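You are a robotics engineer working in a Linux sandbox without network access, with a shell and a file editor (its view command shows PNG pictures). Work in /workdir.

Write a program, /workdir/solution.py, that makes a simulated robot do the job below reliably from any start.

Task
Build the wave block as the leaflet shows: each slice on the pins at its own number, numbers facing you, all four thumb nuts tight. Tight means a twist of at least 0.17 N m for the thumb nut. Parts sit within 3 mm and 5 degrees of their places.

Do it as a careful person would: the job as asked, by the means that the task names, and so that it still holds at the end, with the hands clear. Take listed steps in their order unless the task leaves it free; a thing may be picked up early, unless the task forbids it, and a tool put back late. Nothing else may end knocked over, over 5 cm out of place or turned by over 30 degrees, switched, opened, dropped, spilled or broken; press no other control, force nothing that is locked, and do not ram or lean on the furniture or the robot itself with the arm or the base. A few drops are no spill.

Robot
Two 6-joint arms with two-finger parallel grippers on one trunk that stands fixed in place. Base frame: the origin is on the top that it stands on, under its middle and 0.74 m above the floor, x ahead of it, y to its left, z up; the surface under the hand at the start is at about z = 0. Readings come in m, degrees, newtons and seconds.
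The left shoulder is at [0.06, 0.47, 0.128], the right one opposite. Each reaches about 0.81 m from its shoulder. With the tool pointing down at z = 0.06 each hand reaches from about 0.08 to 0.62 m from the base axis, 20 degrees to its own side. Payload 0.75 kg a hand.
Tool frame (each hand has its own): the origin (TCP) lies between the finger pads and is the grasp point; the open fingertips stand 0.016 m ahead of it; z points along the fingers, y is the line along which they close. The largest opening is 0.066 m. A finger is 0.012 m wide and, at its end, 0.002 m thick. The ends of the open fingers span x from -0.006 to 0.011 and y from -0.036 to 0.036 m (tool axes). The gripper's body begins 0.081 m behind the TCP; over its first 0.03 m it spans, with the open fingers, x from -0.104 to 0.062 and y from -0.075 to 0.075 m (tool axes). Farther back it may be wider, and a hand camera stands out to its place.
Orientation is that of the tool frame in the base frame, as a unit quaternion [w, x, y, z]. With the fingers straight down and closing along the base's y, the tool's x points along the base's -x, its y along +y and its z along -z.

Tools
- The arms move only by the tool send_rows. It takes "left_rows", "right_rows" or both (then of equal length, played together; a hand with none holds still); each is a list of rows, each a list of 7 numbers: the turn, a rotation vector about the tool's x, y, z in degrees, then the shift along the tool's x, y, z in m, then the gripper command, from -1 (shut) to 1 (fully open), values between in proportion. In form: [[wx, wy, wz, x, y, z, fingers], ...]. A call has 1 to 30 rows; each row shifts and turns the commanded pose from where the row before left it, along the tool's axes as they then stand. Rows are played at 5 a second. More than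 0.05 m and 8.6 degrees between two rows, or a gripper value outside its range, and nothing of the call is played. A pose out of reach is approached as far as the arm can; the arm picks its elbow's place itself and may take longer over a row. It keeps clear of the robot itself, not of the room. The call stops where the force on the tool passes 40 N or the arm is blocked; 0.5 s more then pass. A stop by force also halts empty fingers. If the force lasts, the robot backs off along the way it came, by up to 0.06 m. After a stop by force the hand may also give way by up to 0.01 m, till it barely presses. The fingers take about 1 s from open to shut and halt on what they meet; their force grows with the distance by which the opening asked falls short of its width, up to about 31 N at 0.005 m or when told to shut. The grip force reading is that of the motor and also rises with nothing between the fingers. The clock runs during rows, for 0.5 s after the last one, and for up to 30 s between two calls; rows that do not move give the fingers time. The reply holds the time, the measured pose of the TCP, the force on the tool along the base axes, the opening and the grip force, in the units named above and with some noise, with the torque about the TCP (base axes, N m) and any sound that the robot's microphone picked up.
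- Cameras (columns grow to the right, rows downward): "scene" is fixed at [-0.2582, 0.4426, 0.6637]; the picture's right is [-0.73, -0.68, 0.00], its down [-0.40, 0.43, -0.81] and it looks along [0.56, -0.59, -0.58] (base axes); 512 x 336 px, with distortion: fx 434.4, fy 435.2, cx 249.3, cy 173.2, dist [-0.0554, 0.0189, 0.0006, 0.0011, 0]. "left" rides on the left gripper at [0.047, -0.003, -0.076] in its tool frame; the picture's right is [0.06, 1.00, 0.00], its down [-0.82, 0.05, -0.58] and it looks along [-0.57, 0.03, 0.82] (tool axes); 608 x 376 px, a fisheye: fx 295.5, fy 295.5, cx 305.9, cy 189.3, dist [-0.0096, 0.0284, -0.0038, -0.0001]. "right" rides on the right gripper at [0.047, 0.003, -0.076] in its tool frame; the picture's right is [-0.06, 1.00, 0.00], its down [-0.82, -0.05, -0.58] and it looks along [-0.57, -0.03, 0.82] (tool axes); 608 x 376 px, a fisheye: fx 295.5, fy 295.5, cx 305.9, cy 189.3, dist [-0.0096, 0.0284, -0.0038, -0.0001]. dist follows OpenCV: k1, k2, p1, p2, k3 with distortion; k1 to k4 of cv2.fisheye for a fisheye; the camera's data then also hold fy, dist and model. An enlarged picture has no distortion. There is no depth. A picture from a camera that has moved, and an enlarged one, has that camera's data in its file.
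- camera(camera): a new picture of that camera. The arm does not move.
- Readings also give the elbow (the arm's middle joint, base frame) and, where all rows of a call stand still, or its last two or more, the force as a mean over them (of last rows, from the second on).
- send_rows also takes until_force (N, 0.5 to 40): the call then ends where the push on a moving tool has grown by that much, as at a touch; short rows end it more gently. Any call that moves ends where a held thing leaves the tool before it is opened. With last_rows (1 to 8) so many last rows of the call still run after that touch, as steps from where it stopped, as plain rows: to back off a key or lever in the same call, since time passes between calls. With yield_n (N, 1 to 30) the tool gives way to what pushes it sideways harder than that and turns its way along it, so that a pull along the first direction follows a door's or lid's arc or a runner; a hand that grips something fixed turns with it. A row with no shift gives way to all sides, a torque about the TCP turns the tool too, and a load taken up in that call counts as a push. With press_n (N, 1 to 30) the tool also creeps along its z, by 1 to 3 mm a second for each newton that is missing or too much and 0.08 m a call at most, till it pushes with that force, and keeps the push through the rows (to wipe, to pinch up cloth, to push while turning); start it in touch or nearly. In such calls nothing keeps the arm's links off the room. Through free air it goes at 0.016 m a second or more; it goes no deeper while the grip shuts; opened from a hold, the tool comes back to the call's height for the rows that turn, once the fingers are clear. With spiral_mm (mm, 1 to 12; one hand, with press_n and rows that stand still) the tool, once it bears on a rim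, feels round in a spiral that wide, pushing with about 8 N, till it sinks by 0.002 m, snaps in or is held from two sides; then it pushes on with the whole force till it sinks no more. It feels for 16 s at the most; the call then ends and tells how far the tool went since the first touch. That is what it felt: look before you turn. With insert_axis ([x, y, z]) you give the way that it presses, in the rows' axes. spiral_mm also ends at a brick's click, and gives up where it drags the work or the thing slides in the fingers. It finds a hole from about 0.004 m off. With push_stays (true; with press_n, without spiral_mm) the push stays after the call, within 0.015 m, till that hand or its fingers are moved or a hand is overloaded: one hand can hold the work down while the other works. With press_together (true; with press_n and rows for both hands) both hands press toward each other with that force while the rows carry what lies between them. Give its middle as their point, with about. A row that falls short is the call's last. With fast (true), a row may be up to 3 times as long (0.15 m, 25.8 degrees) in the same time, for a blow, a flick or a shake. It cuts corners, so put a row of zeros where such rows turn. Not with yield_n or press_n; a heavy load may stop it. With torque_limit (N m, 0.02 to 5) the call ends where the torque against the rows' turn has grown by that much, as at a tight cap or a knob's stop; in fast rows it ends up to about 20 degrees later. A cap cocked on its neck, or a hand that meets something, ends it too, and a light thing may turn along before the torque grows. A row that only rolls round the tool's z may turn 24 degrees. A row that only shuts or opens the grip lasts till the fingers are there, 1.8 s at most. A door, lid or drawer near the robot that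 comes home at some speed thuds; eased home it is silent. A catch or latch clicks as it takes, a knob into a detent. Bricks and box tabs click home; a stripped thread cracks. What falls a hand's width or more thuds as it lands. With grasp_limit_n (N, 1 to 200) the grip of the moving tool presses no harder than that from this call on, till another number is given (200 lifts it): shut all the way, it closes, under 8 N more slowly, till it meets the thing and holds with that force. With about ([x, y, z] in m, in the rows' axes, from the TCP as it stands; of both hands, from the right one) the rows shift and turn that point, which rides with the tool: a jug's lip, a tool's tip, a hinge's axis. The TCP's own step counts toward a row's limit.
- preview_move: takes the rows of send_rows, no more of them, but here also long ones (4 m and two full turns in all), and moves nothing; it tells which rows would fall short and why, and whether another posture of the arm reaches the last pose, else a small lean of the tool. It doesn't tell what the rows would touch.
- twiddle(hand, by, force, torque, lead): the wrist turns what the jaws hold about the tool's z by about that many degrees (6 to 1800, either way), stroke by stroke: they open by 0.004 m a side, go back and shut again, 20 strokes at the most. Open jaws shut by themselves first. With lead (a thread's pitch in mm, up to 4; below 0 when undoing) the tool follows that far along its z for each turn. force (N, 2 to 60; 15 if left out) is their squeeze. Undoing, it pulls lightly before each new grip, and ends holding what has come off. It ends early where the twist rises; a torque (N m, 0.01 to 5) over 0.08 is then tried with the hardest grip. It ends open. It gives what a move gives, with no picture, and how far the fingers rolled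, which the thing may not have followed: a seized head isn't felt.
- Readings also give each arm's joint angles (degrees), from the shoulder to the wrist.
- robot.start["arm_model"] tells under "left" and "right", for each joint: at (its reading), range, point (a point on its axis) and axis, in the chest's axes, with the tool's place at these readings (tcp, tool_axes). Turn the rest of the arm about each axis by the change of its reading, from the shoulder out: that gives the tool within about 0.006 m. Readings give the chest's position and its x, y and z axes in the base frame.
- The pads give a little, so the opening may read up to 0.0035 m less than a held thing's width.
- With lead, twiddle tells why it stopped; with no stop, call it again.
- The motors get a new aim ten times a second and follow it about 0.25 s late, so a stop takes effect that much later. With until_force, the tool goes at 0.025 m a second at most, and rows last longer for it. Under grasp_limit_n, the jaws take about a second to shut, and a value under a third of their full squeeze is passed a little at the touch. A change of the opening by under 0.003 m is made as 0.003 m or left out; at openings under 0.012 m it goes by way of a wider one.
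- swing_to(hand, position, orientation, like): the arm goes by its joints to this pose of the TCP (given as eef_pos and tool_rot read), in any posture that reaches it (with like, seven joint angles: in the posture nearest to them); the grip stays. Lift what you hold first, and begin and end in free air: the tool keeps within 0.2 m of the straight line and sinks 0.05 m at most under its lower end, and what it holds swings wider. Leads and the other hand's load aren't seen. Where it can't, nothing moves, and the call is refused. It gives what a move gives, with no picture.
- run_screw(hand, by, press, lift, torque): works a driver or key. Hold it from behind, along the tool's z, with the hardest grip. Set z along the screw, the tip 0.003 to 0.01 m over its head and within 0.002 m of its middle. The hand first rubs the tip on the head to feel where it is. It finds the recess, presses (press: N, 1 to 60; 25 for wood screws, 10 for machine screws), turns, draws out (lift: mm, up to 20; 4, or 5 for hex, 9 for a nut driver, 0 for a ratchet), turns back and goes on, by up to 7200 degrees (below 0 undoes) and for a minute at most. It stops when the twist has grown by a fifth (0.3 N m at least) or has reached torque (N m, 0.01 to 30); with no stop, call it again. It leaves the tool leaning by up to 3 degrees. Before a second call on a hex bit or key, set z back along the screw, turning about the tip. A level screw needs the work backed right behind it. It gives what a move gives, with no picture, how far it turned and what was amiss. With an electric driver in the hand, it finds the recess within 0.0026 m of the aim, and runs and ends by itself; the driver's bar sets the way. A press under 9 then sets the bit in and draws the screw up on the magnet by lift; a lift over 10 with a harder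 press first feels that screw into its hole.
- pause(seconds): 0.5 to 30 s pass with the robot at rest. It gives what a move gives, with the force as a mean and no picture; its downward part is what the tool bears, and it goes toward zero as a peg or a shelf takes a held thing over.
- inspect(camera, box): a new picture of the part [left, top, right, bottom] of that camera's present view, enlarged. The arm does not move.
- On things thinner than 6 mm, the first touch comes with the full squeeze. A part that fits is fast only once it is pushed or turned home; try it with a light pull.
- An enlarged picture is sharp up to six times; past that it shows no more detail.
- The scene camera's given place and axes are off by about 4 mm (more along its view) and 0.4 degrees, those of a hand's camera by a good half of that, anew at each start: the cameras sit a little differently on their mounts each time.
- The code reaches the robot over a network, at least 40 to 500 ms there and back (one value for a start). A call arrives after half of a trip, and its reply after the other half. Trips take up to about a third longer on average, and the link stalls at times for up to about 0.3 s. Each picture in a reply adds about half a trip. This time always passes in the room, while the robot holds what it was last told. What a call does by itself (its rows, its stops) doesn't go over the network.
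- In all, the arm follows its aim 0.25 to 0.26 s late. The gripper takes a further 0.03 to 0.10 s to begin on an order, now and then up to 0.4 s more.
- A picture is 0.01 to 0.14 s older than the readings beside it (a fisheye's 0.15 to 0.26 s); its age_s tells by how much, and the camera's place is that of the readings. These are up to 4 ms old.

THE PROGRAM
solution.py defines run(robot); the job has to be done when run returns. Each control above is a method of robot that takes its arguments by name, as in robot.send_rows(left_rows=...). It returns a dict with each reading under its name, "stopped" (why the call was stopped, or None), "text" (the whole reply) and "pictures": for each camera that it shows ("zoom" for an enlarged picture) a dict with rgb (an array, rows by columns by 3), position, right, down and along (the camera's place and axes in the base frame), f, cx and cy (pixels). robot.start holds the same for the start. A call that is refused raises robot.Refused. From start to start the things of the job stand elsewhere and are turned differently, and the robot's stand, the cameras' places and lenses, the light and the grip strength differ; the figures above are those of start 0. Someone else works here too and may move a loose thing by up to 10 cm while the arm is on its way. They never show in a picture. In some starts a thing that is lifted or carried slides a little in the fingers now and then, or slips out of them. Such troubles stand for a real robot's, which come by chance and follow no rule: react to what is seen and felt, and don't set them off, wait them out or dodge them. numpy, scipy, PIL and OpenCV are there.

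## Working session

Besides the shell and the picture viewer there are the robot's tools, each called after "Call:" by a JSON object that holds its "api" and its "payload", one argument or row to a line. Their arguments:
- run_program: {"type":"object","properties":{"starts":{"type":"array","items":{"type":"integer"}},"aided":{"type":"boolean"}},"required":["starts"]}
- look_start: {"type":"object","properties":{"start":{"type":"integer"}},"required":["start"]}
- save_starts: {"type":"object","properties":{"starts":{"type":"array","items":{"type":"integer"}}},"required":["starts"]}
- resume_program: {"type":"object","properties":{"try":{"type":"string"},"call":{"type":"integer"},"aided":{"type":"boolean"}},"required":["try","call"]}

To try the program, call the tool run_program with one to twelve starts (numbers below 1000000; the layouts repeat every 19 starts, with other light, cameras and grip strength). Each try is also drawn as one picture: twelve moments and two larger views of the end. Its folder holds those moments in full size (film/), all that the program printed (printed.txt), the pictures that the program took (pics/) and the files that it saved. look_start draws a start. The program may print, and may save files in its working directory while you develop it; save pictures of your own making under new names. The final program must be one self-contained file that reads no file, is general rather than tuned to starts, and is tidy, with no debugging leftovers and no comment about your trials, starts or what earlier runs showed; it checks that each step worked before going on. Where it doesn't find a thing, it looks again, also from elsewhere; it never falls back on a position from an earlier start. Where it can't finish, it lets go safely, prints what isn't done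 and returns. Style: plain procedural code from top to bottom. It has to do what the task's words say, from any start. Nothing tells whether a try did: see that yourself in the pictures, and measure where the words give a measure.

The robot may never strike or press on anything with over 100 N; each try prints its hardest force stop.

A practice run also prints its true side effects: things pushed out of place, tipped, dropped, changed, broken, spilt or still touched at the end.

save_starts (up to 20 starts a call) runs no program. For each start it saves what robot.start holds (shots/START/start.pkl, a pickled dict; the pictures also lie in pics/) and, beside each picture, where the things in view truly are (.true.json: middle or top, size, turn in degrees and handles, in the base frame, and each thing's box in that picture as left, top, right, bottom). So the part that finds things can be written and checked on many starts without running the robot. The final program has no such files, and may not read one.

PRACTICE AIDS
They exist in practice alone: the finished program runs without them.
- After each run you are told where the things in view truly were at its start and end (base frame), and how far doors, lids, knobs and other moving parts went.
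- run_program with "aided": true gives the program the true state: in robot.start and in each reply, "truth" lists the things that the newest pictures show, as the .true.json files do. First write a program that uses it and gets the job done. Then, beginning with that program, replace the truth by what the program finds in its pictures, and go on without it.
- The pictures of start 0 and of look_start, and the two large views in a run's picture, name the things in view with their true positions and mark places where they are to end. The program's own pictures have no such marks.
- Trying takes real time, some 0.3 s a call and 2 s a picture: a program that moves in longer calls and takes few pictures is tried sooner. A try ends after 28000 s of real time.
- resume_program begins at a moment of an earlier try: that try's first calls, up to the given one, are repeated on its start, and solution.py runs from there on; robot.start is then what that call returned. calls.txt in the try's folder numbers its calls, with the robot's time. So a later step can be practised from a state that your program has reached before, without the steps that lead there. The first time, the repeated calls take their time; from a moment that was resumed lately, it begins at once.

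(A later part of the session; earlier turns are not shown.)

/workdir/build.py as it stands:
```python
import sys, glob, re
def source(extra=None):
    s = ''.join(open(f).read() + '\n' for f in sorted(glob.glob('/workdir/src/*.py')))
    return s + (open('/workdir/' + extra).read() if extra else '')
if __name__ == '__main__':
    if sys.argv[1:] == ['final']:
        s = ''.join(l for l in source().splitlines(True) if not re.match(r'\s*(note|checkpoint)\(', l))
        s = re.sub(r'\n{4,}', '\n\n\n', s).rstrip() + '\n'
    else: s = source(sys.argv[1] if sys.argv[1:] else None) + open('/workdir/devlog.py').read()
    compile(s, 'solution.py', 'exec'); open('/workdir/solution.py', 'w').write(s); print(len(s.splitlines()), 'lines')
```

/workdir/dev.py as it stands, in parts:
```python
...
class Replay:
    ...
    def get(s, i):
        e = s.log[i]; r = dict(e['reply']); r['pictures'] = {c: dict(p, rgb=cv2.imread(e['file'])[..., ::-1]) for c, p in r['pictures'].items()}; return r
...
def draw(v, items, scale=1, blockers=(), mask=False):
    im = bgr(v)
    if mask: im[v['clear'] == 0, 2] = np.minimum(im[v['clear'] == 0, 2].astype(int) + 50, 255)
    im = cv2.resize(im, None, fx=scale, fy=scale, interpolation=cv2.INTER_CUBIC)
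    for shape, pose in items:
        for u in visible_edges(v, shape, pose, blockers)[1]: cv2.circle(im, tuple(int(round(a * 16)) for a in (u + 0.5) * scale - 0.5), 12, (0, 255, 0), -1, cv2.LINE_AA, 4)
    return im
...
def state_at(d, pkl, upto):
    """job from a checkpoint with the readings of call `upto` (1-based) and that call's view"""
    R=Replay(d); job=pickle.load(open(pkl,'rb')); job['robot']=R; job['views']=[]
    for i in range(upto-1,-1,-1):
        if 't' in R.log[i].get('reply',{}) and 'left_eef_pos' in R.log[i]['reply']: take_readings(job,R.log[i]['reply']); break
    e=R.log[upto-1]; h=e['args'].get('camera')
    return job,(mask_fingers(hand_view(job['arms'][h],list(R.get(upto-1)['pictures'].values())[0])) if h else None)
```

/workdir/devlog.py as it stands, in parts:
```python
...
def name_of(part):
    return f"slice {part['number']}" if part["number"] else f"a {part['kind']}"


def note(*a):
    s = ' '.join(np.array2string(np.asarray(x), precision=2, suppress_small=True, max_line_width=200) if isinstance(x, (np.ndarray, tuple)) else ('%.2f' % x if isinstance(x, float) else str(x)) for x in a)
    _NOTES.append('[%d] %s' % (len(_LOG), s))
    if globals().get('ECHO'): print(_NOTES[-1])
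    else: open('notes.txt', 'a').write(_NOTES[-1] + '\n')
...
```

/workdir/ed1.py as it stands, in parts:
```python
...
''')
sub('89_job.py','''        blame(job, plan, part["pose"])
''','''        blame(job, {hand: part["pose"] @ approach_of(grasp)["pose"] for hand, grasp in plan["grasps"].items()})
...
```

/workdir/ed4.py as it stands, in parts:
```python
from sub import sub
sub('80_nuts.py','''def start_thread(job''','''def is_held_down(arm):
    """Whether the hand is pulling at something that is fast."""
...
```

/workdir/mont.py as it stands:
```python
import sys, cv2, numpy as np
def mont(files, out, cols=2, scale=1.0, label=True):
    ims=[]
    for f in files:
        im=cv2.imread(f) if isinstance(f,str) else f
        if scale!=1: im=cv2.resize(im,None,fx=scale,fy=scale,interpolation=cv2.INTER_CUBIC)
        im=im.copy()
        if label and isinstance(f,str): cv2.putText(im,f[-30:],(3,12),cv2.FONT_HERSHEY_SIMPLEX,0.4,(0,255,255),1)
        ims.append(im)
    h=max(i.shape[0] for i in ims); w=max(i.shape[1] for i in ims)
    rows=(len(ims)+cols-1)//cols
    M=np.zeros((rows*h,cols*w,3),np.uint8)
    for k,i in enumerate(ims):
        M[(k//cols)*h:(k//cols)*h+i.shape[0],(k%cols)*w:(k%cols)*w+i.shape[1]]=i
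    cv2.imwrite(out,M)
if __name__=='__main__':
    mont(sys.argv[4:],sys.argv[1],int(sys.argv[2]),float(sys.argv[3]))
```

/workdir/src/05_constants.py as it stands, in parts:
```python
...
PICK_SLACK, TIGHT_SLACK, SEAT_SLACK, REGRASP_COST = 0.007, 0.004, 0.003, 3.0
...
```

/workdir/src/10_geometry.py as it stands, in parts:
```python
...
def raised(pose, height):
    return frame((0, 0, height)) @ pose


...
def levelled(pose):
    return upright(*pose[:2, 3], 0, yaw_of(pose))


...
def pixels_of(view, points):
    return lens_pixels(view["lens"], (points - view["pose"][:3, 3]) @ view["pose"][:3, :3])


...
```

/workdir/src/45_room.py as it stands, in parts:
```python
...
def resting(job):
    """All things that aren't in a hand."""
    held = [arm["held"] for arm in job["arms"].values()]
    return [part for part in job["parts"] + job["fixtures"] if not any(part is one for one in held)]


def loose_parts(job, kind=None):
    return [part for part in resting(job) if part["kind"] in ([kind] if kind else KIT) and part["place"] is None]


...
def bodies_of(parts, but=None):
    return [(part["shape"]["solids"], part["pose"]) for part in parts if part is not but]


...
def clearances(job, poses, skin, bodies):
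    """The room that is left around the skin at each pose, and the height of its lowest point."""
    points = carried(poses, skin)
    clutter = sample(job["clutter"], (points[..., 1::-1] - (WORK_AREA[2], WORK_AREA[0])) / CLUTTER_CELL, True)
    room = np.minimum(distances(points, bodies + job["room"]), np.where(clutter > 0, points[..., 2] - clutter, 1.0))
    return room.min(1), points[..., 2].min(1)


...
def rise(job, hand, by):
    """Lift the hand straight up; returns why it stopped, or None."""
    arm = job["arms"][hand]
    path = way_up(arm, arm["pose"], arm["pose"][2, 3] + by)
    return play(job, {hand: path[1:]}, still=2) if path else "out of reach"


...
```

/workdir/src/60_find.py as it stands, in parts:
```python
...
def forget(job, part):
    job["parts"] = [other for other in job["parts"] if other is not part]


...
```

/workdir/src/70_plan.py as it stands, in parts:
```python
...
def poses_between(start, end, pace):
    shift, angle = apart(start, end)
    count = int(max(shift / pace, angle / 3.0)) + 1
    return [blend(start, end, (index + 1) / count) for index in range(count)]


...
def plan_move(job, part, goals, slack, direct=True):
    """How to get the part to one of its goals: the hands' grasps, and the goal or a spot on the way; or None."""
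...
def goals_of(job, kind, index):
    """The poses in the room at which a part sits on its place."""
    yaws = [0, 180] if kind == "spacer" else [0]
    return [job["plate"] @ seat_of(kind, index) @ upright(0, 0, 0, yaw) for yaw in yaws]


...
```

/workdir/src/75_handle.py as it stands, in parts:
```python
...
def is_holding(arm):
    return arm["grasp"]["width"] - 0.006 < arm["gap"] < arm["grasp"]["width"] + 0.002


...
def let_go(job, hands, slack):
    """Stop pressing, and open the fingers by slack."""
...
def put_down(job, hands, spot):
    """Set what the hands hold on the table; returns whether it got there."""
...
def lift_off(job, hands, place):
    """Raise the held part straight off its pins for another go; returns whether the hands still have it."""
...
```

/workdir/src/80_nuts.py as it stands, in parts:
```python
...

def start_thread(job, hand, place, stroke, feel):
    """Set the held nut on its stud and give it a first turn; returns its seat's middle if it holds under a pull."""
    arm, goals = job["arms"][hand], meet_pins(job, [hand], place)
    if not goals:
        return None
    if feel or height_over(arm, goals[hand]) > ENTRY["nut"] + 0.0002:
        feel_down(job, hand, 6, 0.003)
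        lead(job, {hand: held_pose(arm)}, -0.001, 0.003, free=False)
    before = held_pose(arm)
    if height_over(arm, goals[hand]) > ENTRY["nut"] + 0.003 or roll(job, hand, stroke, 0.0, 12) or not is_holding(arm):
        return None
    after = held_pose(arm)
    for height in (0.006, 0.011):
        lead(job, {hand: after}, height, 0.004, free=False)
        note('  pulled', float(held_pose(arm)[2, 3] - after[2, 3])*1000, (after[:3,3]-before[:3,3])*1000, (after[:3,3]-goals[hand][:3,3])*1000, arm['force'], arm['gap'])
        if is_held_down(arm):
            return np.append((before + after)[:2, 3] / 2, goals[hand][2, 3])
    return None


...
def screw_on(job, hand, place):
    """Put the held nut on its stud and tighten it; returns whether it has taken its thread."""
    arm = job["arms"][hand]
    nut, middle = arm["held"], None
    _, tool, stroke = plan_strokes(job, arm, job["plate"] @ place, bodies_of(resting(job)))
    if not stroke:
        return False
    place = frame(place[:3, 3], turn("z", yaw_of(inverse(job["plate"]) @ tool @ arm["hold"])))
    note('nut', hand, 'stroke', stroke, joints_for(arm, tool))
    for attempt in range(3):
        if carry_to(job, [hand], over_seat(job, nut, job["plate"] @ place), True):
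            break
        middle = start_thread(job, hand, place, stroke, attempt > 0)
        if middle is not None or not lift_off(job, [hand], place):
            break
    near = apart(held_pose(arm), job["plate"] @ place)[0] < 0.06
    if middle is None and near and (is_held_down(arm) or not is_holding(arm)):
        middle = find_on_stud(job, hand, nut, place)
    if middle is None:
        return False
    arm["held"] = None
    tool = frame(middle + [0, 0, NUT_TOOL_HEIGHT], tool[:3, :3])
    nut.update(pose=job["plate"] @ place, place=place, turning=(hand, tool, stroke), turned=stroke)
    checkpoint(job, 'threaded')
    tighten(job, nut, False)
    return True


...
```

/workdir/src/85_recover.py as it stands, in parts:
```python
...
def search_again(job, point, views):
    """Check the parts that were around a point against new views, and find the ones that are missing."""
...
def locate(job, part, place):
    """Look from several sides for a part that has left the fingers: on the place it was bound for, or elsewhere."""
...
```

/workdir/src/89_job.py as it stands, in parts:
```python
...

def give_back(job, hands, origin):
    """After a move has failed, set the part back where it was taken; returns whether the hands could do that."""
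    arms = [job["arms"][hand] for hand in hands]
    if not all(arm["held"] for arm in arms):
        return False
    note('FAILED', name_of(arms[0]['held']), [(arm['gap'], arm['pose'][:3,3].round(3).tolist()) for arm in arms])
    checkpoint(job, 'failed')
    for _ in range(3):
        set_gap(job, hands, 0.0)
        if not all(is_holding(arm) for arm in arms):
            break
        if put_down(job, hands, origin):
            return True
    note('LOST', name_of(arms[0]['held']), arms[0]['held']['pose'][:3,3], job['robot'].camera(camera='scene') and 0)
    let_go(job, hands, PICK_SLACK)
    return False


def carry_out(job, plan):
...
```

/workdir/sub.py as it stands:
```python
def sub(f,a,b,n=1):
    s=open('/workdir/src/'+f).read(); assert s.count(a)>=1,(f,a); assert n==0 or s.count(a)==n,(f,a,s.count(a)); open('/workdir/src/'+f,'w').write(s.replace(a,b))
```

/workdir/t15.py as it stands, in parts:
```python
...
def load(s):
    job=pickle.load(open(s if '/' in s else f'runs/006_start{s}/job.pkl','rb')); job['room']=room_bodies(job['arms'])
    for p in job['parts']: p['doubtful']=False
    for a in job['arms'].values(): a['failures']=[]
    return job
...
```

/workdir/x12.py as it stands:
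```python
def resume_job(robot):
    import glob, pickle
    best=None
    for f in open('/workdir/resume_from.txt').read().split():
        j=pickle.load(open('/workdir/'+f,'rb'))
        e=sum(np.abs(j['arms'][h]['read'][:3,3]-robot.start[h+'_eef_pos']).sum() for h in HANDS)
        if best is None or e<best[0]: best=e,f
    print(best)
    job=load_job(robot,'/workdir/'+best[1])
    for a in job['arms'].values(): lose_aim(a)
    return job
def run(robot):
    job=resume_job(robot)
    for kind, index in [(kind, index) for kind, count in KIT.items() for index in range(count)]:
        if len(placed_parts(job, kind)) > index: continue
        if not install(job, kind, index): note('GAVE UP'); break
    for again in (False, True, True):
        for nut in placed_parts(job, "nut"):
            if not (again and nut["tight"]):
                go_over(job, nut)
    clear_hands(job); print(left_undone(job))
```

```bash
cd /workdir && cat > t64.py <<'E'
exec(open('dev.py').read())
d='runs/030_start199'
R=Replay(d)
views=[]
for c in range(536,546):
    if R.log[c-1]['call']=='camera' and R.log[c-1]['args']['camera']!='scene':
        job,v=state_at(d,d+'/job_failed_533.pkl',c); views.append(v); print(c)
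job,_=state_at(d,d+'/job_failed_533.pkl',545)
nut=[a['held'] for a in job['arms'].values() if a['held']][0]
for a in job['arms'].values(): a['held']=None
forget(job,nut)
t=time.time()
search_again(job,np.array([0.18,0.01]),views)
print(time.time()-t)
for p in loose_parts(job): print(name_of(p),p['lie'],p['pose'][:3,3],p.get('support'))
t=time.time()
P=[p for p in loose_parts(job) if p['lie']]
if P:
    plan=plan_move(job,P[0],goals_of(job,'nut',0),PICK_SLACK); print(time.time()-t, plan and (plan['way'],plan['goal'],plan['grasps']))
    ims=[]
    for v in views:
        u=pixels_of(v,P[0]['pose'][:3,3]).astype(int); im=draw(v,[(P[0]['shape'],P[0]['pose'])],6)
        ims.append(im[max(0,u[1]*6-150):u[1]*6+150,max(0,u[0]*6-150):u[0]*6+150])
    cv2.imwrite('v/m.png',np.hstack([cv2.resize(i,(300,300)) for i in ims]))
E
python3 t64.py
```

```text
538
540
542
545
[0]   again a nut 0.83 3 [-0.32  1.33 -1.45]
[0] search_again [0.18 0.01] False 4 [('a nut', 3, [0.143, 0.025], 0.76)]
[0] checkpoint again
4.1825783252716064
a nut 0 [ 0.2  -0.34  0.  ] 0.8432302767634179
a nut 0 [ 0.22 -0.5   0.  ] 0.803267783429521
a nut 0 [ 0.16  0.12 -0.  ] 0.8306761325570989
a nut 3 [0.14 0.02 0.  ] 0.761496345793466
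[0] plan a nut [0.14 0.02] cost 1.25 tip [ 0.12 -0.02] [('right', 12, 0, 24)]
0.6116821765899658 ('tip', array([[ 1.  ,  0.  ,  0.  ,  0.12],
       [ 0.  ,  1.  ,  0.  , -0.02],
       [ 0.  ,  0.  ,  1.  ,  0.  ],
       [ 0.  ,  0.  ,  0.  ,  1.  ]]), {'right': {'pose': array([[ 0.75,  0.  , -0.66,  0.01],
       [ 0.  , -1.  ,  0.  ,  0.  ],
       [-0.66,  0.  , -0.75,  0.02],
       [ 0.  ,  0.  ,  0.  ,  1.  ]]), 'width': 0.024, 'lean': 12, 'side': 0, 'cost': 0.12, 'seats': True}})
```

View /workdir/v/m.png

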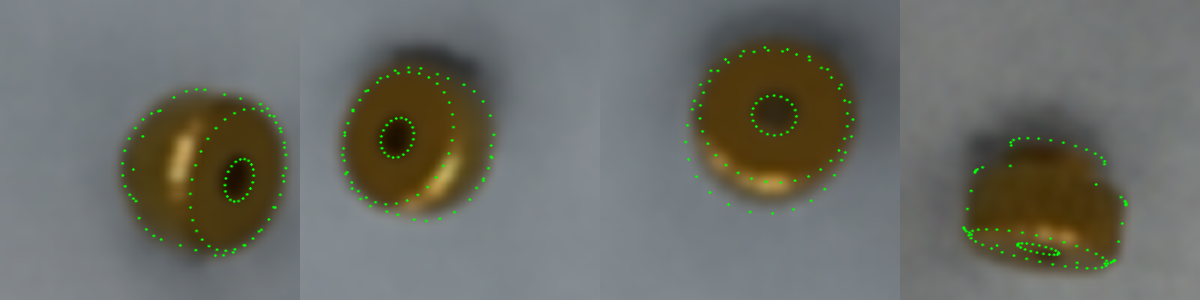

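```bash
cd /workdir && grep -n -B28 -A22 "FAILED a nut" runs/030_start196/notes.txt | cut -c1-170 | head -90; echo ------; grep -n -B22 -A16 "FAILED a bar" runs/030_start197/notes.txt | cut -c1-190 | head -60
```

```text
411-[445]   refit a nut [ 1.19 -2.22  0.67] 0.06 0.72 78 78
412-[446]    settle 0 [0.28 1.14 0.36] 0.49
413-[448]   refit a nut [0.2  0.32 0.77] -0.17 0.75 80 80
414-[448]    settle 0 [-1.   0.3  2.9] 0.42
415-[449]    settle 1 [-0.3  -0.35 -0.21] 0.15
416-[450] gripped a nut left 21.50 24.00 [ 0.04 -0.2  -0.62 -0.08 -0.   -0.1 ]
417-[450] nut left stroke 135 [-67.7   31.79  74.71  -2.07  72.84 -72.9 ]
418-[451]    settle 0 [-0.78 -2.84 -3.76] 0.44
419-[452]    settle 1 [-0.34 -0.34 -2.03] 0.32
420-[453]    settle 2 [-0.34 -0.14  1.77] 0.28
421-[455]   hold [0.02 0.   0.91 0.91 0.07 0.  ] 0.84 55 [0 0 0]
422-[455]   plate [-0.24  0.52 -0.55  0.22 -0.18 -0.15] 0.63 385
423-[456]   off [  0.02  -0.48 -16.56  -0.21   0.18  -0.13]
424-[457]   off [ -1.48  -0.4  -12.25   0.18  -0.34   0.36]
425-[458]   enter [ 0.87  2.1  -1.8  15.2 ]
426-[459] stopped: stopped in row 3 (left hand): it sank and bears again, or is held from two sides; the commanded pose is now the measured one
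427-[459]   spiral 721.10 tool went since the first touch: [0.0021, -0.005, -0.0049] chest position: 
428-[462]   pulled 3.10 [-4.68 -1.4   0.15] [-0.44 -7.66  3.75] [-0.3  1.7 -5.7] 0.02
429-[463]   pulled 7.41 [-4.68 -1.4   0.15] [-0.44 -7.66  3.75] [ 0.1  0.6 -4.6] 0.02
430-[465]    settle 0 [-0.51  0.85  1.04] 0.26
431-[467]   hold [ 2.53 -5.27  1.39  6.09  1.48 -0.  ] 0.61 64 [-0.01  0.    0.  ]
432-[467]   plate [ 0.42  0.62 -0.51  0.07  0.06 -0.12] 0.62 382
433-[468]   off [ -2.63   0.32 -16.44   0.17   0.34   0.21]
434-[469]   off [ -1.74   0.46 -11.62  -0.04   0.21   0.13]
435-[470]   enter [-3.67  0.5  -1.9   8.1 ]
436-[471]   spiral 756.20 tool went since the first touch: [-0.0068, 0.0024, -0.0053] chest position:
437-[474]   pulled -0.14 [ 2.86 15.23 -4.2 ] [-10.47  23.51 -14.93] [ 2.6 -7.3 -2.1] 0.02
438-[475]   pulled 1.35 [ 2.86 15.23 -4.2 ] [-10.47  23.51 -14.93] [-1.4  1.3 -5.2] 0.02
439:[476] FAILED a nut [(0.0191, [0.226, 0.043, 0.071])]
440-[476] checkpoint failed
441-[479]   hold [-1.88  4.05  8.18 -4.14 -3.8   0.01] 0.86 51 [0 0 0]
442-[481] stopped: stopped in row 4 (left hand): the force on the tool passed its limit at 48 N (the readings are from after the stop); the commanded pose is now the mea
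443-[484]   hold [-0.08  0.62  0.62  0.78 -0.12 -0.  ] 0.87 51 [0 0 0]
444-[486] stopped: stopped in row 3 (left hand): the force on the tool passed its limit at 52 N (the readings are from after the stop); the commanded pose is now the mea
445-[489]   hold [0.01 0.36 0.04 0.25 0.06 0.  ] 0.87 50 [0 0 0]
446-[491] stopped: stopped in row 3 (left hand): the force on the tool passed its limit at 60 N (the readings are from after the stop); the commanded pose is now the mea
447-[492] LOST a nut [0.15 0.24 0.01] 0
448-[501] search_again [0.15 0.24] False 4 [('a nut', 0, [0.149, 0.243], 0.79)]
449-[501] checkpoint again
450-[501] missing {'nut': 0} [[ 0.26  0.43]
451- [ 0.67  0.42]
452- [ 0.67 -0.58]]
453-[501] plan a nut [0.15 0.24] cost 0.41 seat [0.25 0.01] [('left', 0, 0, 24)]
454-[503]   refit a nut [ 0.17 -1.16  0.66] -0.24 0.74 78 80
455-[504]    settle 0 [-2.73  6.85  1.52] 0.24
456-[505]    settle 1 [-1.73  3.6   0.45] 0.39
457-[506]    settle 2 [-1.03  1.66  0.04] 0.18
458-[508]   refit a nut [-0.12  0.12  0.64] -0.16 0.74 78 78
459-[508]    settle 0 [0.19 0.88 1.95] 0.24
460-[509]    settle 1 [-0.26  0.16 -1.6 ] 0.15
461-[510]    settle 2 [ 0.86 -1.35  1.63] 0.35
------
366-[400]   down [-0.11  3.7  -0.2  17.  ]
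367-[401]   hold [-0.08  0.05  0.33  0.16 -0.04  0.28] 0.88 46 [0 0 0]
368-[402]   eased [1.3 0.8 3.7]
369-[405]   plate [-1.    0.83 -0.9  -0.57 -0.3   0.15] 0.64 590
370-[405]   seated a spacer [-0.02  0.02  0.17  0.67 -0.28  0.35] 0.87 86
371-[405] checkpoint spacer1
372-[405] plan a bar [ 0.36 -0.17] cost 10.04 seat [ 0.24 -0.19] [('left', -12, 0, 14), ('right', -12, 0, 14)]
373-[408]   refit a bar [ 0.54 -0.86 -1.94] -0.13 0.86 155 166
374-[408]   refit a bar [ 0.01 -2.38 -1.69] -0.09 0.88 127 127
375-[410]   refit a bar [-0.08  2.27 -1.61] -0.11 0.82 166 166
376-[410]   refit a bar [ 0.38  2.38 -1.43] -0.15 0.89 128 128
377-[411]    settle 0 [0.85 1.83 0.34] 0.40
378-[412]    settle 1 [ 0.33  0.25 -1.06] 0.34
379-[414]   refit a bar [-0.65 -0.25 -0.51] -0.03 0.81 126 127
380-[415]    settle 0 [-1.05  0.4  -0.5 ] 0.41
381-[417]   refit a bar [-0.42  0.34 -1.48] 0.01 0.85 126 126
382-[417]    settle 0 [-0.41  0.56  2.89] [1.63 0.69 3.49] 0.44
383-[418]    settle 1 [-1.01 -0.2   1.79] [0.59 0.17 0.02] 0.16
384-[419]    settle 2 [-0.44 -0.08 -1.31] [-0.22 -0.26 -0.67] 0.14
385-[420] gripped a bar left 13.70 14.00 [-0.23  1.62 -1.51 -0.27  0.22 -0.14]
386-[420] gripped a bar right 13.70 14.00 [-0.47 -0.24 -0.48 -0.15  0.08  0.07]
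387-[421] stopped: stopped in row 8 (left hand): the held thing left the tool; the commanded pose is now the measured one
388:[421] FAILED a bar [(0.0, [0.326, -0.023, 0.136]), (0.0137, [0.337, -0.326, 0.135])]
389-[421] checkpoint failed
390-[423] LOST a bar [ 0.33 -0.17  0.11] 0
391-[433]   again a bar 0.97 4 [-0.85  0.29  0.33]
392-[433] search_again [ 0.33 -0.17] False 4 [('a bar', 0, [0.333, -0.192], 0.94)]
393-[433] checkpoint again
394-[433] missing {'bar': 0} [[ 0.08 -0.6 ]
395- [ 0.26  0.32]
396- [ 0.67 -0.61]
397- [ 0.27  0.45]
398- [ 0.67  0.39]
399- [ 0.62  0.45]]
400-[433] plan a bar [ 0.33 -0.19] cost inf
401-[433] plan a bar [ 0.4  -0.16] cost 7.12 seat [ 0.24 -0.19] [('left', -25, 0, 14), ('right', 0, 0, 14)]
402-[436]   refit a bar [ 0.06 -0.9  -1.18] 0.18 0.80 117 166
403-[436]   refit a bar [ 0.15 -2.62 -1.72] 0.26 0.84 127 129
404-[438]   refit a bar [ 0.75  2.83 -1.11] -0.11 0.85 130 166
405-[438]   refit a bar [ 0.65  2.81 -1.36] -0.13 0.90 116 123
406-[439]    settle 0 [-1.17 -2.27  2.34] 0.23
407-[440]    settle 1 [ 0.23 -0.77  0.75] 0.30
408-[442]   refit a bar [-0.13 -0.47 -0.89] 0.01 0.84 126 125
409-[443]    settle 0 [-0.15  0.8   1.07] 0.34
410-[445]   refit a bar [-0.09  0.3  -1.3 ] 0.01 0.86 80 80
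411-[445]    settle 0 [-0.16  0.6   2.33] [ 0.52 -0.24  1.6 ] 0.19
412-[446]    settle 1 [-0.37 -1.24  1.4 ] [ 1.09  0.23 -0.1 ] 0.39
413-[447]    settle 2 [-1.35  0.62 -0.08] [-0.59 -0.45 -0.19] 0.51
414-[448] gripped a bar left 13.70 14.00 [-0.76  1.14  0.14 -0.33 -0.14  0.14]
415-[448] gripped a bar right 13.70 14.00 [-0.05 -0.68  0.01  0.37 -0.07  0.29]
416-[449] stopped: stopped in row 5 (left hand): the held thing left the tool; the commanded pose is now the measured one
417:[449] FAILED a bar [(0.0, [0.389, -0.006, 0.089]), (0.0137, [0.389, -0.31, 0.083])]
418-[449] checkpoint failed
419-[451] LOST a bar [ 0.39 -0.16  0.06] 0
420-[461]   again a bar 0.92 4 [ 0.07 -0.7  -0.36]
421-[461] search_again [ 0.39 -0.16] False 4 [('a bar', 0, [0.388, -0.167], 0.95)]
422-[461] checkpoint again
423-[461] missing {'bar': 0} [[ 0.26  0.32]
424- [ 0.67 -0.61]
425- [ 0.08 -0.6 ]
```

```bash
cd /workdir && grep -h -A12 "^\[[0-9]*\] nut " runs/030_*/notes.txt runs/029_*/notes.txt | grep "hold" | cut -c1-110 | awk '{print}' | head -110
```

```text
[476]   hold [ 0.03 -0.26  0.47  1.03  0.58 -0.01] 0.85 56 [0 0 0]
[564]   hold [0.11 0.02 0.49 0.07 0.43 0.02] 0.82 60 [0 0 0]
[700]   hold [ 0.32 -1.13  0.46  0.92  0.38  0.  ] 0.86 56 [0 0 0]
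[772]   hold [ 0.05  0.25  0.09 -0.93  0.7  -0.01] 0.82 55 [0 0 0]
[578]   hold [-0.07  0.06  0.5  -0.6   0.26  0.  ] 0.84 53 [0 0 0]
[659]   hold [ 0.38  0.17  0.96 -0.38  0.15  0.  ] 0.85 54 [0 0 0]
[785]   hold [ 0.36 -0.34  1.05  1.54  0.4   0.01] 0.85 55 [0 0 0]
[862]   hold [ 0.43  0.26  0.6   0.87 -1.22 -0.01] 0.76 58 [0 0 0]
[455]   hold [0.02 0.   0.91 0.91 0.07 0.  ] 0.84 55 [0 0 0]
[518]   hold [-0.2   0.51  0.98  1.86  0.09 -0.01] 0.83 55 [0 0 0]
[589]   hold [ 2.09 -0.39  0.59 -0.11 -0.26  0.  ] 0.75 54 [0 0 0]
[723]   hold [ 0.24  1.    0.5  -1.46 -0.   -0.  ] 0.76 55 [0 0 0]
[795]   hold [-0.01  0.15 -0.26 -0.3   0.21  0.01] 0.68 60 [0 0 0]
[467]   hold [-0.15  0.33  0.26  1.22  0.12 -0.01] 0.85 57 [0 0 0]
[547]   hold [-0.3   0.27  0.93 -0.09  0.89  0.01] 0.80 56 [0 0 0]
[677]   hold [-0.61  0.36  0.93  0.36  0.92 -0.01] 0.83 56 [0 0 0]
[765]   hold [-0.27  0.01  0.49 -0.56  0.73 -0.01] 0.77 55 [0 0 0]
[651]   hold [-0.02  0.67  0.35  1.62  0.12 -0.02] 0.79 60 [0 0 0]
[727]   hold [ 0.12 -0.49  1.03 -1.73 -0.36 -0.  ] 0.86 59 [0 0 0]
[863]   hold [-0.29  0.05  0.72  0.63  0.3   0.01] 0.81 54 [0 0 0]
[974]   hold [ 0.5   1.32 -0.57 -4.55  0.25 -0.01] 0.81 56 [0 0 0]
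[486]   hold [ 1.57  1.88 -0.17 -0.73  0.13 -0.  ] 0.82 55 [0 0 0]
[553]   hold [ 1.07  0.38  0.72 -0.02  0.62  0.  ] 0.80 56 [0 0 0]
[690]   hold [-0.13 -0.58  0.39  0.64 -0.17  0.01] 0.81 54 [0 0 0]
[761]   hold [ 0.88  1.19 -0.19 -2.44  2.42 -0.02] 0.84 56 [0 0 0]
[451]   hold [ 0.02  0.06  1.43 -1.39  0.51 -0.01] 0.84 56 [0 0 0]
[518]   hold [ 0.62 -0.14  0.51 -0.01  0.92  0.01] 0.79 60 [0 0 0]
[668]   hold [-0.33  0.85  1.29  1.73 -0.22  0.01] 0.81 56 [0 0 0]
[766]   hold [-0.67  0.45  1.38  0.56  1.78 -0.01] 0.76 55 [0 0 0]
[465]   hold [-0.12  0.69  0.6   1.45  0.28 -0.03] 0.81 59 [0 0 0]
[533]   hold [ 1.16  0.96  0.45 -0.46  0.32  0.01] 0.81 56 [0 0 0]
[663]   hold [-0.28  0.48  0.84  1.41  0.22  0.01] 0.84 55 [0 0 0]
[763]   hold [-0.41 -0.22  1.29 -0.66  1.5  -0.  ] 0.75 60 [0 0 0]
[454]   hold [-0.24  0.44  0.81  1.54  0.23 -0.01] 0.84 55 [0 0 0]
[531]   hold [ 0.18 -0.45  0.57 -0.27 -0.95  0.01] 0.82 53 [0 0 0]
[664]   hold [ 0.27 -1.13  1.08 -1.28  0.15 -0.  ] 0.79 55 [0 0 0]
[737]   hold [ 0.    0.44 -0.12 -0.02  0.54  0.02] 0.77 58 [0 0 0]
[747]   hold [-0.05 -0.    1.63 -0.09  4.97 -0.02] 0.86 58 [0 0 0]
[490]   hold [ 0.93 -1.56  0.84  0.18  0.57 -0.01] 0.72 58 [0 0 0]
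[558]   hold [ 0.68  0.25  0.54 -0.03  1.11  0.01] 0.80 56 [0 0 0]
[693]   hold [-0.26  0.56  1.26  1.19  0.36  0.  ] 0.80 58 [0 0 0]
[703]   hold [-1.98  3.6   0.74 -1.34 -0.46 -0.  ] 0.79 54 [0 0 0]
[786]   hold [ 0.36  0.12  0.62 -0.06  2.04 -0.02] 0.83 55 [0 0 0]
[581]   hold [-0.39  0.56  0.84  1.23  0.31  0.  ] 0.81 55 [0 0 0]
[660]   hold [ 0.17 -0.14  0.26  0.12 -0.86  0.  ] 0.75 58 [0 0 0]
[670]   hold [-0.34  0.33 -0.09  0.03 -0.29  0.01] 0.77 60 [0 0 0]
[809]   hold [-0.18  0.06  0.69  0.48  0.13  0.01] 0.82 59 [0 0 0]
[888]   hold [-0.17  0.23  1.56 -1.55  0.66  0.  ] 0.82 57 [0 0 0]
[447]   hold [-0.05 -0.11  0.62  0.32  0.24 -0.01] 0.81 60 [0 0 0]
[509]   hold [ 0.87  0.79  0.35 -0.11  0.38  0.01] 0.80 57 [0 0 0]
[644]   hold [-0.35  0.44  0.15  0.44 -0.2  -0.  ] 0.81 55 [0 0 0]
[725]   hold [ 0.6   1.59  1.06  0.8   0.97 -0.01] 0.76 57 [0 0 0]
[517]   hold [ 0.18 -0.23  0.51  1.35  0.66 -0.01] 0.80 55 [0 0 0]
[679]   hold [ 2.61 -1.27  0.81 -0.73  0.33 -0.01] 0.80 59 [0 0 0]
[785]   hold [ 0.05 -1.06  0.44  0.93  0.3   0.  ] 0.82 54 [0 0 0]
[892]   hold [ 0.95 -2.86  0.19 -0.05  0.6  -0.04] 0.79 58 [0 0 0]
[515]   hold [ 0.15  0.04  0.78  1.46 -0.06  0.  ] 0.79 58 [0 0 0]
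[605]   hold [-0.45  0.11  1.02 -0.2   1.25 -0.01] 0.83 55 [0 0 0]
[741]   hold [ 1.37 -2.11  1.27  1.4   0.55  0.01] 0.80 57 [0 0 0]
[817]   hold [-0.13  0.17  0.41  0.5   1.28  0.01] 0.80 57 [0 0 0]
[486]   hold [-0.08  0.11  0.25  0.63  0.55 -0.01] 0.84 60 [0 0 0]
[551]   hold [-2.07  0.02  0.25 -0.01 -1.03  0.  ] 0.79 56 [0 0 0]
[676]   hold [-0.07  0.19  0.99  0.8   0.54 -0.  ] 0.80 57 [0 0 0]
[745]   hold [-0.22 -0.52 -0.19 -1.88 -0.03 -0.  ] 0.81 58 [0 0 0]
[514]   hold [ 0.38 -0.97  1.54 -0.21  1.54 -0.02] 0.77 56 [0 0 0]
[585]   hold [ 0.09 -0.17  0.6   0.5  -0.73  0.01] 0.80 58 [0 0 0]
[714]   hold [ 0.02 -0.17  0.36 -1.12 -0.3  -0.  ] 0.82 59 [0 0 0]
[779]   hold [ 0.15  0.36  0.48  1.42 -0.65 -0.  ] 0.84 59 [0 0 0]
[467]   hold [-0.21  0.58  0.33  1.24  0.22 -0.03] 0.77 60 [0 0 0]
[531]   hold [ 0.22  0.53  0.43  1.38 -0.01  0.02] 0.80 58 [0 0 0]
[655]   hold [-0.03  0.19  0.52  0.71  0.22  0.01] 0.79 57 [0 0 0]
[726]   hold [-0.22  1.97  0.18 -1.57 -0.16 -0.01] 0.79 56 [0 0 0]
[483]   hold [ 0.26 -0.19  0.02  0.84  0.49 -0.01] 0.79 60 [0 0 0]
[551]   hold [-0.21 -0.46  0.24  1.11 -0.05  0.  ] 0.75 56 [0 0 0]
[685]   hold [ 0.42 -0.69  0.88  1.32  0.5   0.01] 0.84 56 [0 0 0]
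[777]   hold [-0.1  -0.11  0.85 -1.78  0.73 -0.02] 0.77 53 [0 0 0]
[509]   hold [-0.05  1.    0.68  1.55 -0.22  0.  ] 0.78 58 [0 0 0]
[581]   hold [ 1.67  0.84  0.82 -0.03  1.09  0.02] 0.78 57 [0 0 0]
[730]   hold [-0.58 -0.62  0.5  -1.79  0.12 -0.01] 0.63 55 [0 0 0]
[812]   hold [-0.31 -0.27  0.52 -1.23  0.54 -0.  ] 0.67 55 [0 0 0]
[459]   hold [-0.18  0.15  0.11  0.29  1.11 -0.01] 0.80 58 [0 0 0]
[531]   hold [-0.4  -0.37  0.88 -0.8   0.37  0.02] 0.84 56 [0 0 0]
[654]   hold [-0.15  0.22  0.58  1.13  0.56  0.  ] 0.86 55 [0 0 0]
[737]   hold [-0.35 -0.47  0.98 -1.15  0.38 -0.01] 0.81 59 [0 0 0]
[484]   hold [ 0.07  0.09  0.71 -0.28  0.5  -0.01] 0.80 54 [0 0 0]
[576]   hold [-0.36 -0.19  1.   -0.23  0.62  0.01] 0.81 58 [0 0 0]
[706]   hold [-0.33 -0.23  1.56 -1.13  0.18  0.01] 0.85 57 [0 0 0]
[771]   hold [-0.13 -0.44  0.11 -1.14  0.04 -0.01] 0.82 54 [0 0 0]
[496]   hold [ 0.14  0.37  1.24  0.85  0.41 -0.01] 0.79 61 [0 0 0]
[563]   hold [ 0.42  0.49  0.23 -0.1   1.33  0.01] 0.78 58 [0 0 0]
[711]   hold [-0.5  -0.53  0.67 -0.55  0.33  0.01] 0.84 58 [0 0 0]
[799]   hold [-0.58 -0.53  1.05 -1.1   0.51 -0.01] 0.77 58 [0 0 0]
[513]   hold [-0.41  0.17  1.13  0.92  0.86  0.  ] 0.76 57 [0 0 0]
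[583]   hold [-0.25  0.1   0.45  1.35 -0.28  0.01] 0.81 59 [0 0 0]
[714]   hold [-0.06  0.02  0.    0.66  0.32  0.01] 0.81 59 [0 0 0]
[780]   hold [-0.01  0.26  0.14  1.98  0.02 -0.  ] 0.76 55 [0 0 0]
```

```bash
cd /workdir && cat > t65.py <<'E'
import glob,pickle,numpy as np,re
for d in sorted(glob.glob('runs/0[12-3]*_start*')):
    try: L=pickle.load(open(d+'/log.pkl','rb'))['log']; N=open(d+'/notes.txt').read().splitlines()
    except Exception: continue
    grips=[(int(re.match(r'\[(\d+)\]',l).group(1)),l) for l in N if re.match(r'\[\d+\] gripped',l)]
    for i,e in enumerate(L):
        r=e.get('reply',{})
        if r.get('stopped') and 'left the tool' in r['stopped']:
            h='left' if '(left' in r['stopped'] else 'right'
            g=[x for x in grips if x[0]<=i]
            if not g: continue
            k,l=g[-1]; p0=np.array(L[k-1]['reply'][h+'_eef_pos']); p=np.array(r[h+'_eef_pos'])
            print(d[5:],i+1,l.split('gripped')[1][:16],h,r['stopped'][11:18],'calls',i+1-k,'dt %.1f'%(r['t']-L[k-1]['reply']['t']),'dxy %.3f dz %.3f'%(np.linalg.norm((p-p0)[:2]),p[2]-p0[2]))
E
python3 t65.py
```

```text
018_start0 299  a nut right 22. right row 9 ( calls 1 dt 2.8 dxy 0.064 dz 0.131
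019_start109 522  a bar right 13. right row 8 ( calls 1 dt 2.3 dxy 0.006 dz 0.126
019_start97 392  a spacer left 2 left row 7 ( calls 1 dt 2.3 dxy 0.002 dz 0.141
019_start97 441  a bar right 13. right row 5 ( calls 1 dt 2.1 dxy 0.012 dz 0.069
019_start97 678  a nut right 22. right row 6 ( calls 1 dt 2.4 dxy 0.004 dz 0.120
020_start7 131  a spacer right  right row 4 ( calls 1 dt 2.2 dxy 0.001 dz 0.090
021_start123 542  a nut right 22. right row 8 ( calls 1 dt 2.7 dxy 0.020 dz 0.112
022_start114 798  a nut right 21. right row 5 ( calls 126 dt 232.8 dxy 0.089 dz 0.046
022_start123 592  a nut right 21. right row 5 ( calls 1 dt 2.1 dxy 0.008 dz 0.038
022_start123 843  a nut right 21. right row 6 ( calls 1 dt 2.4 dxy 0.034 dz 0.058
022_start131 669  a nut right 21. right row 5 ( calls 138 dt 251.2 dxy 0.153 dz 0.047
022_start136 887  a nut right 22. right row 6 ( calls 1 dt 2.2 dxy 0.009 dz 0.041
022_start137 516  a nut left 22.8 left row 6 ( calls 1 dt 2.3 dxy 0.034 dz 0.036
022_start139 864  a nut right 22. right row 2 ( calls 126 dt 209.3 dxy 0.355 dz 0.045
022_start142 365  a spacer right  right row 6 ( calls 1 dt 2.3 dxy 0.018 dz 0.046
026_start179 552  a nut left 22.9 left row 4 ( calls 15 dt 29.4 dxy 0.140 dz 0.085
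026_start182 505  a bar right 13. left row 7 ( calls 1 dt 2.4 dxy 0.039 dz 0.075
029_start184 683  a nut right 21. right row 4 ( calls 9 dt 14.6 dxy 0.132 dz 0.048
029_start184 748  a nut right 21. right row 4 ( calls 74 dt 100.8 dxy 0.131 dz 0.045
029_start184 898  a nut right 21. right row 2 ( calls 10 dt 16.1 dxy 0.302 dz 0.054
029_start184 987  a nut right 21. right row 4 ( calls 99 dt 151.9 dxy 0.334 dz 0.049
029_start184 1009  a nut right 21. right row 4 ( calls 121 dt 180.3 dxy 0.334 dz 0.049
029_start184 1165  a nut right 21. right row 3 ( calls 277 dt 384.5 dxy 0.334 dz 0.049
029_start184 1267  a nut right 21. right row 4 ( calls 379 dt 543.6 dxy 0.334 dz 0.049
029_start184 1286  a nut right 21. right row 4 ( calls 398 dt 568.5 dxy 0.335 dz 0.049
029_start184 1403  a nut right 21. right row 4 ( calls 515 dt 744.9 dxy 0.309 dz 0.046
030_start195 356  a spacer right  right row 6 ( calls 1 dt 2.4 dxy 0.016 dz 0.102
030_start195 458  a bar right 13. right row 8 ( calls 1 dt 2.6 dxy 0.039 dz 0.097
030_start195 488  a bar right 13. right row 5 ( calls 1 dt 2.0 dxy 0.017 dz 0.072
030_start197 421  a bar right 13. left row 8 ( calls 1 dt 2.8 dxy 0.023 dz 0.117
030_start197 449  a bar right 13. left row 5 ( calls 1 dt 1.9 dxy 0.007 dz 0.068
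030_start199 533  a nut left 21.4 left row 6 ( calls 1 dt 2.3 dxy 0.044 dz 0.049
030_start205 503  a nut left 23.1 left row 10  calls 1 dt 3.1 dxy 0.112 dz 0.083
```

```bash
cd /workdir && cat > ed5.py <<'E'
from sub import sub
sub('80_nuts.py','''def start_thread(job, hand, place, stroke, feel):''','''def is_askew(arm):
    """Whether the held nut has slid so far off the tool's axis that the wrist can't turn it on its stud."""
    return np.linalg.norm(arm["hold"][:2, 3]) > 0.0045 or arm["hold"][2, 2] > -math.cos(math.radians(8))


def start_thread(job, hand, place, stroke, feel):''')
sub('80_nuts.py','''    if not goals:
        return None
    if feel or''','''    if not goals or is_askew(arm):
        return None
    if feel or''')
sub('80_nuts.py','''        if middle is not None or not lift_off(job, [hand], place):''','''        if middle is not None or not lift_off(job, [hand], place) or is_askew(arm):''')
sub('89_job.py','''def give_back(job, hands, origin):''','''def lay_down_bar(job, keeper, other, origin):
    """A bar that the other hand has lost drags its loose end: draw it back to a free spot, and lower it there."""
    let_go(job, [other], PICK_SLACK)
    rise(job, other, 0.06)
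    bar, bodies = job["arms"][keeper]["held"], bodies_of(resting(job))
    way = [levelled(bar["pose"])] + poses_between(levelled(bar["pose"]), levelled(origin), 0.005)
    room = np.array([clearances(job, [raised(spot, height) for spot in way], bar["shape"]["skin"], bodies)[0]
                     for height in (0.0, 0.02, 0.04)])
    free = room.min(0) * np.cumprod(np.all(room > np.minimum(room[:, :1], 0.004) - 0.001, axis=0))
    note('lay down', free * 1000)
    return free.max() > 0.003 and put_down(job, [keeper], way[free.argmax()])


def give_back(job, hands, origin):''')
sub('89_job.py','''        if put_down(job, hands, origin):
            return True
    note('LOST', name_of(arms[0]['held']), arms[0]['held']['pose'][:3,3], job['robot'].camera(camera='scene') and 0)
''','''        if put_down(job, hands, origin):
            return True
    for keeper, other in zip(arms, arms[::-1]):
        if is_holding(keeper) and not is_holding(other) and lay_down_bar(job, keeper["hand"], other["hand"], origin):
            return True
    note('LOST', job['robot'].camera(camera='scene') and 0)
''')
E
python3 ed5.py
cat > x14.py <<'E'
exec(open('/workdir/x12.py').read())
_run12 = run
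_resume = resume_job
def resume_job(robot):
    job=_resume(robot)
    for a in job['arms'].values(): a.setdefault('mount support',0.9)
    hands=[h for h,a in job['arms'].items() if a['held']]
    if hands:
        part=job['arms'][hands[0]]['held']; origin=part['rest']
        if not give_back(job,hands,origin):
            part["pose"] = raised(part["pose"], min(0.0, origin[2, 3] + 0.03 - part["pose"][2, 3]))
            locate(job, part, None)
        robot.camera(camera='scene')
    return job
E
python3 - <<'E'
s=open('/workdir/x12.py').read()+open('/workdir/x14.py').read().split('\n',1)[1]
open('/workdir/x14.py','w').write(s)
E
echo runs/030_start197/job_failed_421.pkl runs/030_start195/job_failed_458.pkl runs/030_start199/job_failed_533.pkl > resume_from.txt; python3 build.py x14.py; ls runs/030_start195/job_failed*; grep -n "^421\|^ *421" runs/030_start197/calls.txt | head; head -3 runs/030_start197/calls.txt
```

```text
2612 lines
runs/030_start195/job_failed_356.pkl
runs/030_start195/job_failed_458.pkl
runs/030_start195/job_failed_488.pkl
421:421 679.4 s send_rows
1 2.1 s send_rows
2 4.6 s send_rows
3 4.8 s camera
```

Call:
{"api": "resume_program", "payload": {
  "try": "030_start197",
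  "call": 421
}}

```text
start 197: the program ran to its end; ended at 1726 s after 609 calls; force stops 0; side effects: none; picture: runs/031_start197/film.png
truly, at the start (base frame, m): contour slice middle [0.318, -0.493, 0.036], turned -102.0 degrees; contour slice middle [0.206, 0.164, 0.039], turned -91.0 degrees; contour slice middle [0.423, -0.536, 0.039], turned -76.0 degrees; contour slice middle [0.505, 0.093, 0.038], turned -92.0 degrees; contour slice middle [0.428, -0.379, 0.035], turned 95.0 degrees; contour slice middle [0.319, 0.04, 0.031], turned -120.0 degrees; contour slice middle [0.369, 0.129, 0.028], turned -123.0 degrees; contour slice middle [0.503, -0.474, 0.029], turned 82.0 degrees; contour slice middle [0.212, 0.019, 0.033], turned -93.0 degrees; contour slice middle [0.258, -0.552, 0.038], turned -98.0 degrees; contour slice middle [0.466, 0.027, 0.043], turned -76.0 degrees; contour slice middle [0.324, -0.44, 0.046], turned -97.0 degrees; spacer block middle [0.471, -0.078, 0.008], turned 12.0 degrees; clamp bar middle [0.358, -0.167, 0.008], turned -87.0 degrees; spacer block middle [0.467, -0.194, 0.008], turned 8.0 degrees; clamp bar middle [0.4, -0.159, 0.008], turned -89.0 degrees
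truly, at the end (base frame, m): contour slice middle [0.275, -0.09, 0.05], turned -90.0 degrees; contour slice middle [0.275, -0.109, 0.053], turned -90.0 degrees; contour slice middle [0.275, -0.128, 0.053], turned -90.0 degrees; contour slice middle [0.275, -0.147, 0.052], turned -90.0 degrees; contour slice middle [0.275, -0.166, 0.049], turned -90.0 degrees; contour slice middle [0.275, -0.185, 0.045], turned -90.0 degrees; contour slice middle [0.275, -0.204, 0.042], turned -90.0 degrees; contour slice middle [0.275, -0.223, 0.043], turned -90.0 degrees; contour slice middle [0.275, -0.242, 0.047], turned -90.0 degrees; contour slice middle [0.275, -0.261, 0.052], turned -90.0 degrees; contour slice middle [0.275, -0.28, 0.057], turned -90.0 degrees; contour slice middle [0.275, -0.299, 0.06], turned -90.0 degrees; spacer block middle [0.275, -0.045, 0.021], turned 90.0 degrees; clamp bar middle [0.245, -0.194, 0.036], turned -90.0 degrees; spacer block middle [0.275, -0.345, 0.021], turned -90.0 degrees; clamp bar middle [0.305, -0.195, 0.036], turned -90.0 degrees
(np.float64(0.0005000000000000386), 'runs/030_start197/job_failed_421.pkl')
[]
calls 609 real 771 cpu 24
```

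Call:
{"api": "resume_program", "payload": {
  "try": "030_start199",
  "call": 533
}}

```text
start 199: the program ran to its end; ended at 1735 s after 581 calls; force stops 0; side effects: none; picture: runs/032_start199/film.png
truly, at the start (base frame, m): contour slice middle [0.276, -0.45, 0.036], turned -91.0 degrees; contour slice middle [0.242, 0.239, 0.039], turned -109.0 degrees; contour slice middle [0.487, -0.503, 0.039], turned -82.0 degrees; contour slice middle [0.48, 0.127, 0.038], turned -80.0 degrees; contour slice middle [0.428, -0.381, 0.035], turned -93.0 degrees; contour slice middle [0.388, 0.049, 0.031], turned -2.0 degrees; contour slice middle [0.472, 0.243, 0.028], turned -39.0 degrees; contour slice middle [0.584, -0.433, 0.029], turned 81.0 degrees; contour slice middle [0.231, 0.092, 0.033], turned -104.0 degrees; contour slice middle [0.435, -0.429, 0.038], turned -101.0 degrees; contour slice middle [0.466, 0.067, 0.043], turned -108.0 degrees; contour slice middle [0.31, -0.384, 0.046], turned -95.0 degrees; spacer block middle [0.475, -0.073, 0.008], turned -7.0 degrees; clamp bar middle [0.346, -0.184, 0.008], turned -85.0 degrees; spacer block middle [0.451, -0.262, 0.008], turned 170.0 degrees; clamp bar middle [0.407, -0.186, 0.008], turned -89.0 degrees
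truly, at the end (base frame, m): contour slice middle [0.275, -0.04, 0.05], turned -90.0 degrees; contour slice middle [0.275, -0.059, 0.053], turned -90.0 degrees; contour slice middle [0.275, -0.078, 0.053], turned -90.0 degrees; contour slice middle [0.275, -0.097, 0.052], turned -90.0 degrees; contour slice middle [0.275, -0.116, 0.049], turned -90.0 degrees; contour slice middle [0.275, -0.135, 0.045], turned -90.0 degrees; contour slice middle [0.275, -0.154, 0.042], turned -90.0 degrees; contour slice middle [0.275, -0.173, 0.043], turned -90.0 degrees; contour slice middle [0.275, -0.193, 0.047], turned -90.0 degrees; contour slice middle [0.275, -0.212, 0.052], turned -90.0 degrees; contour slice middle [0.275, -0.23, 0.057], turned -90.0 degrees; contour slice middle [0.275, -0.249, 0.06], turned -90.0 degrees; spacer block middle [0.275, 0.005, 0.021], turned -90.0 degrees; clamp bar middle [0.244, -0.146, 0.036], turned -90.0 degrees; spacer block middle [0.275, -0.295, 0.021], turned 91.0 degrees; clamp bar middle [0.305, -0.144, 0.036], turned -90.0 degrees
(np.float64(0.0003000000000000346), 'runs/030_start199/job_failed_533.pkl')
[]
calls 581 real 721 cpu 13
```

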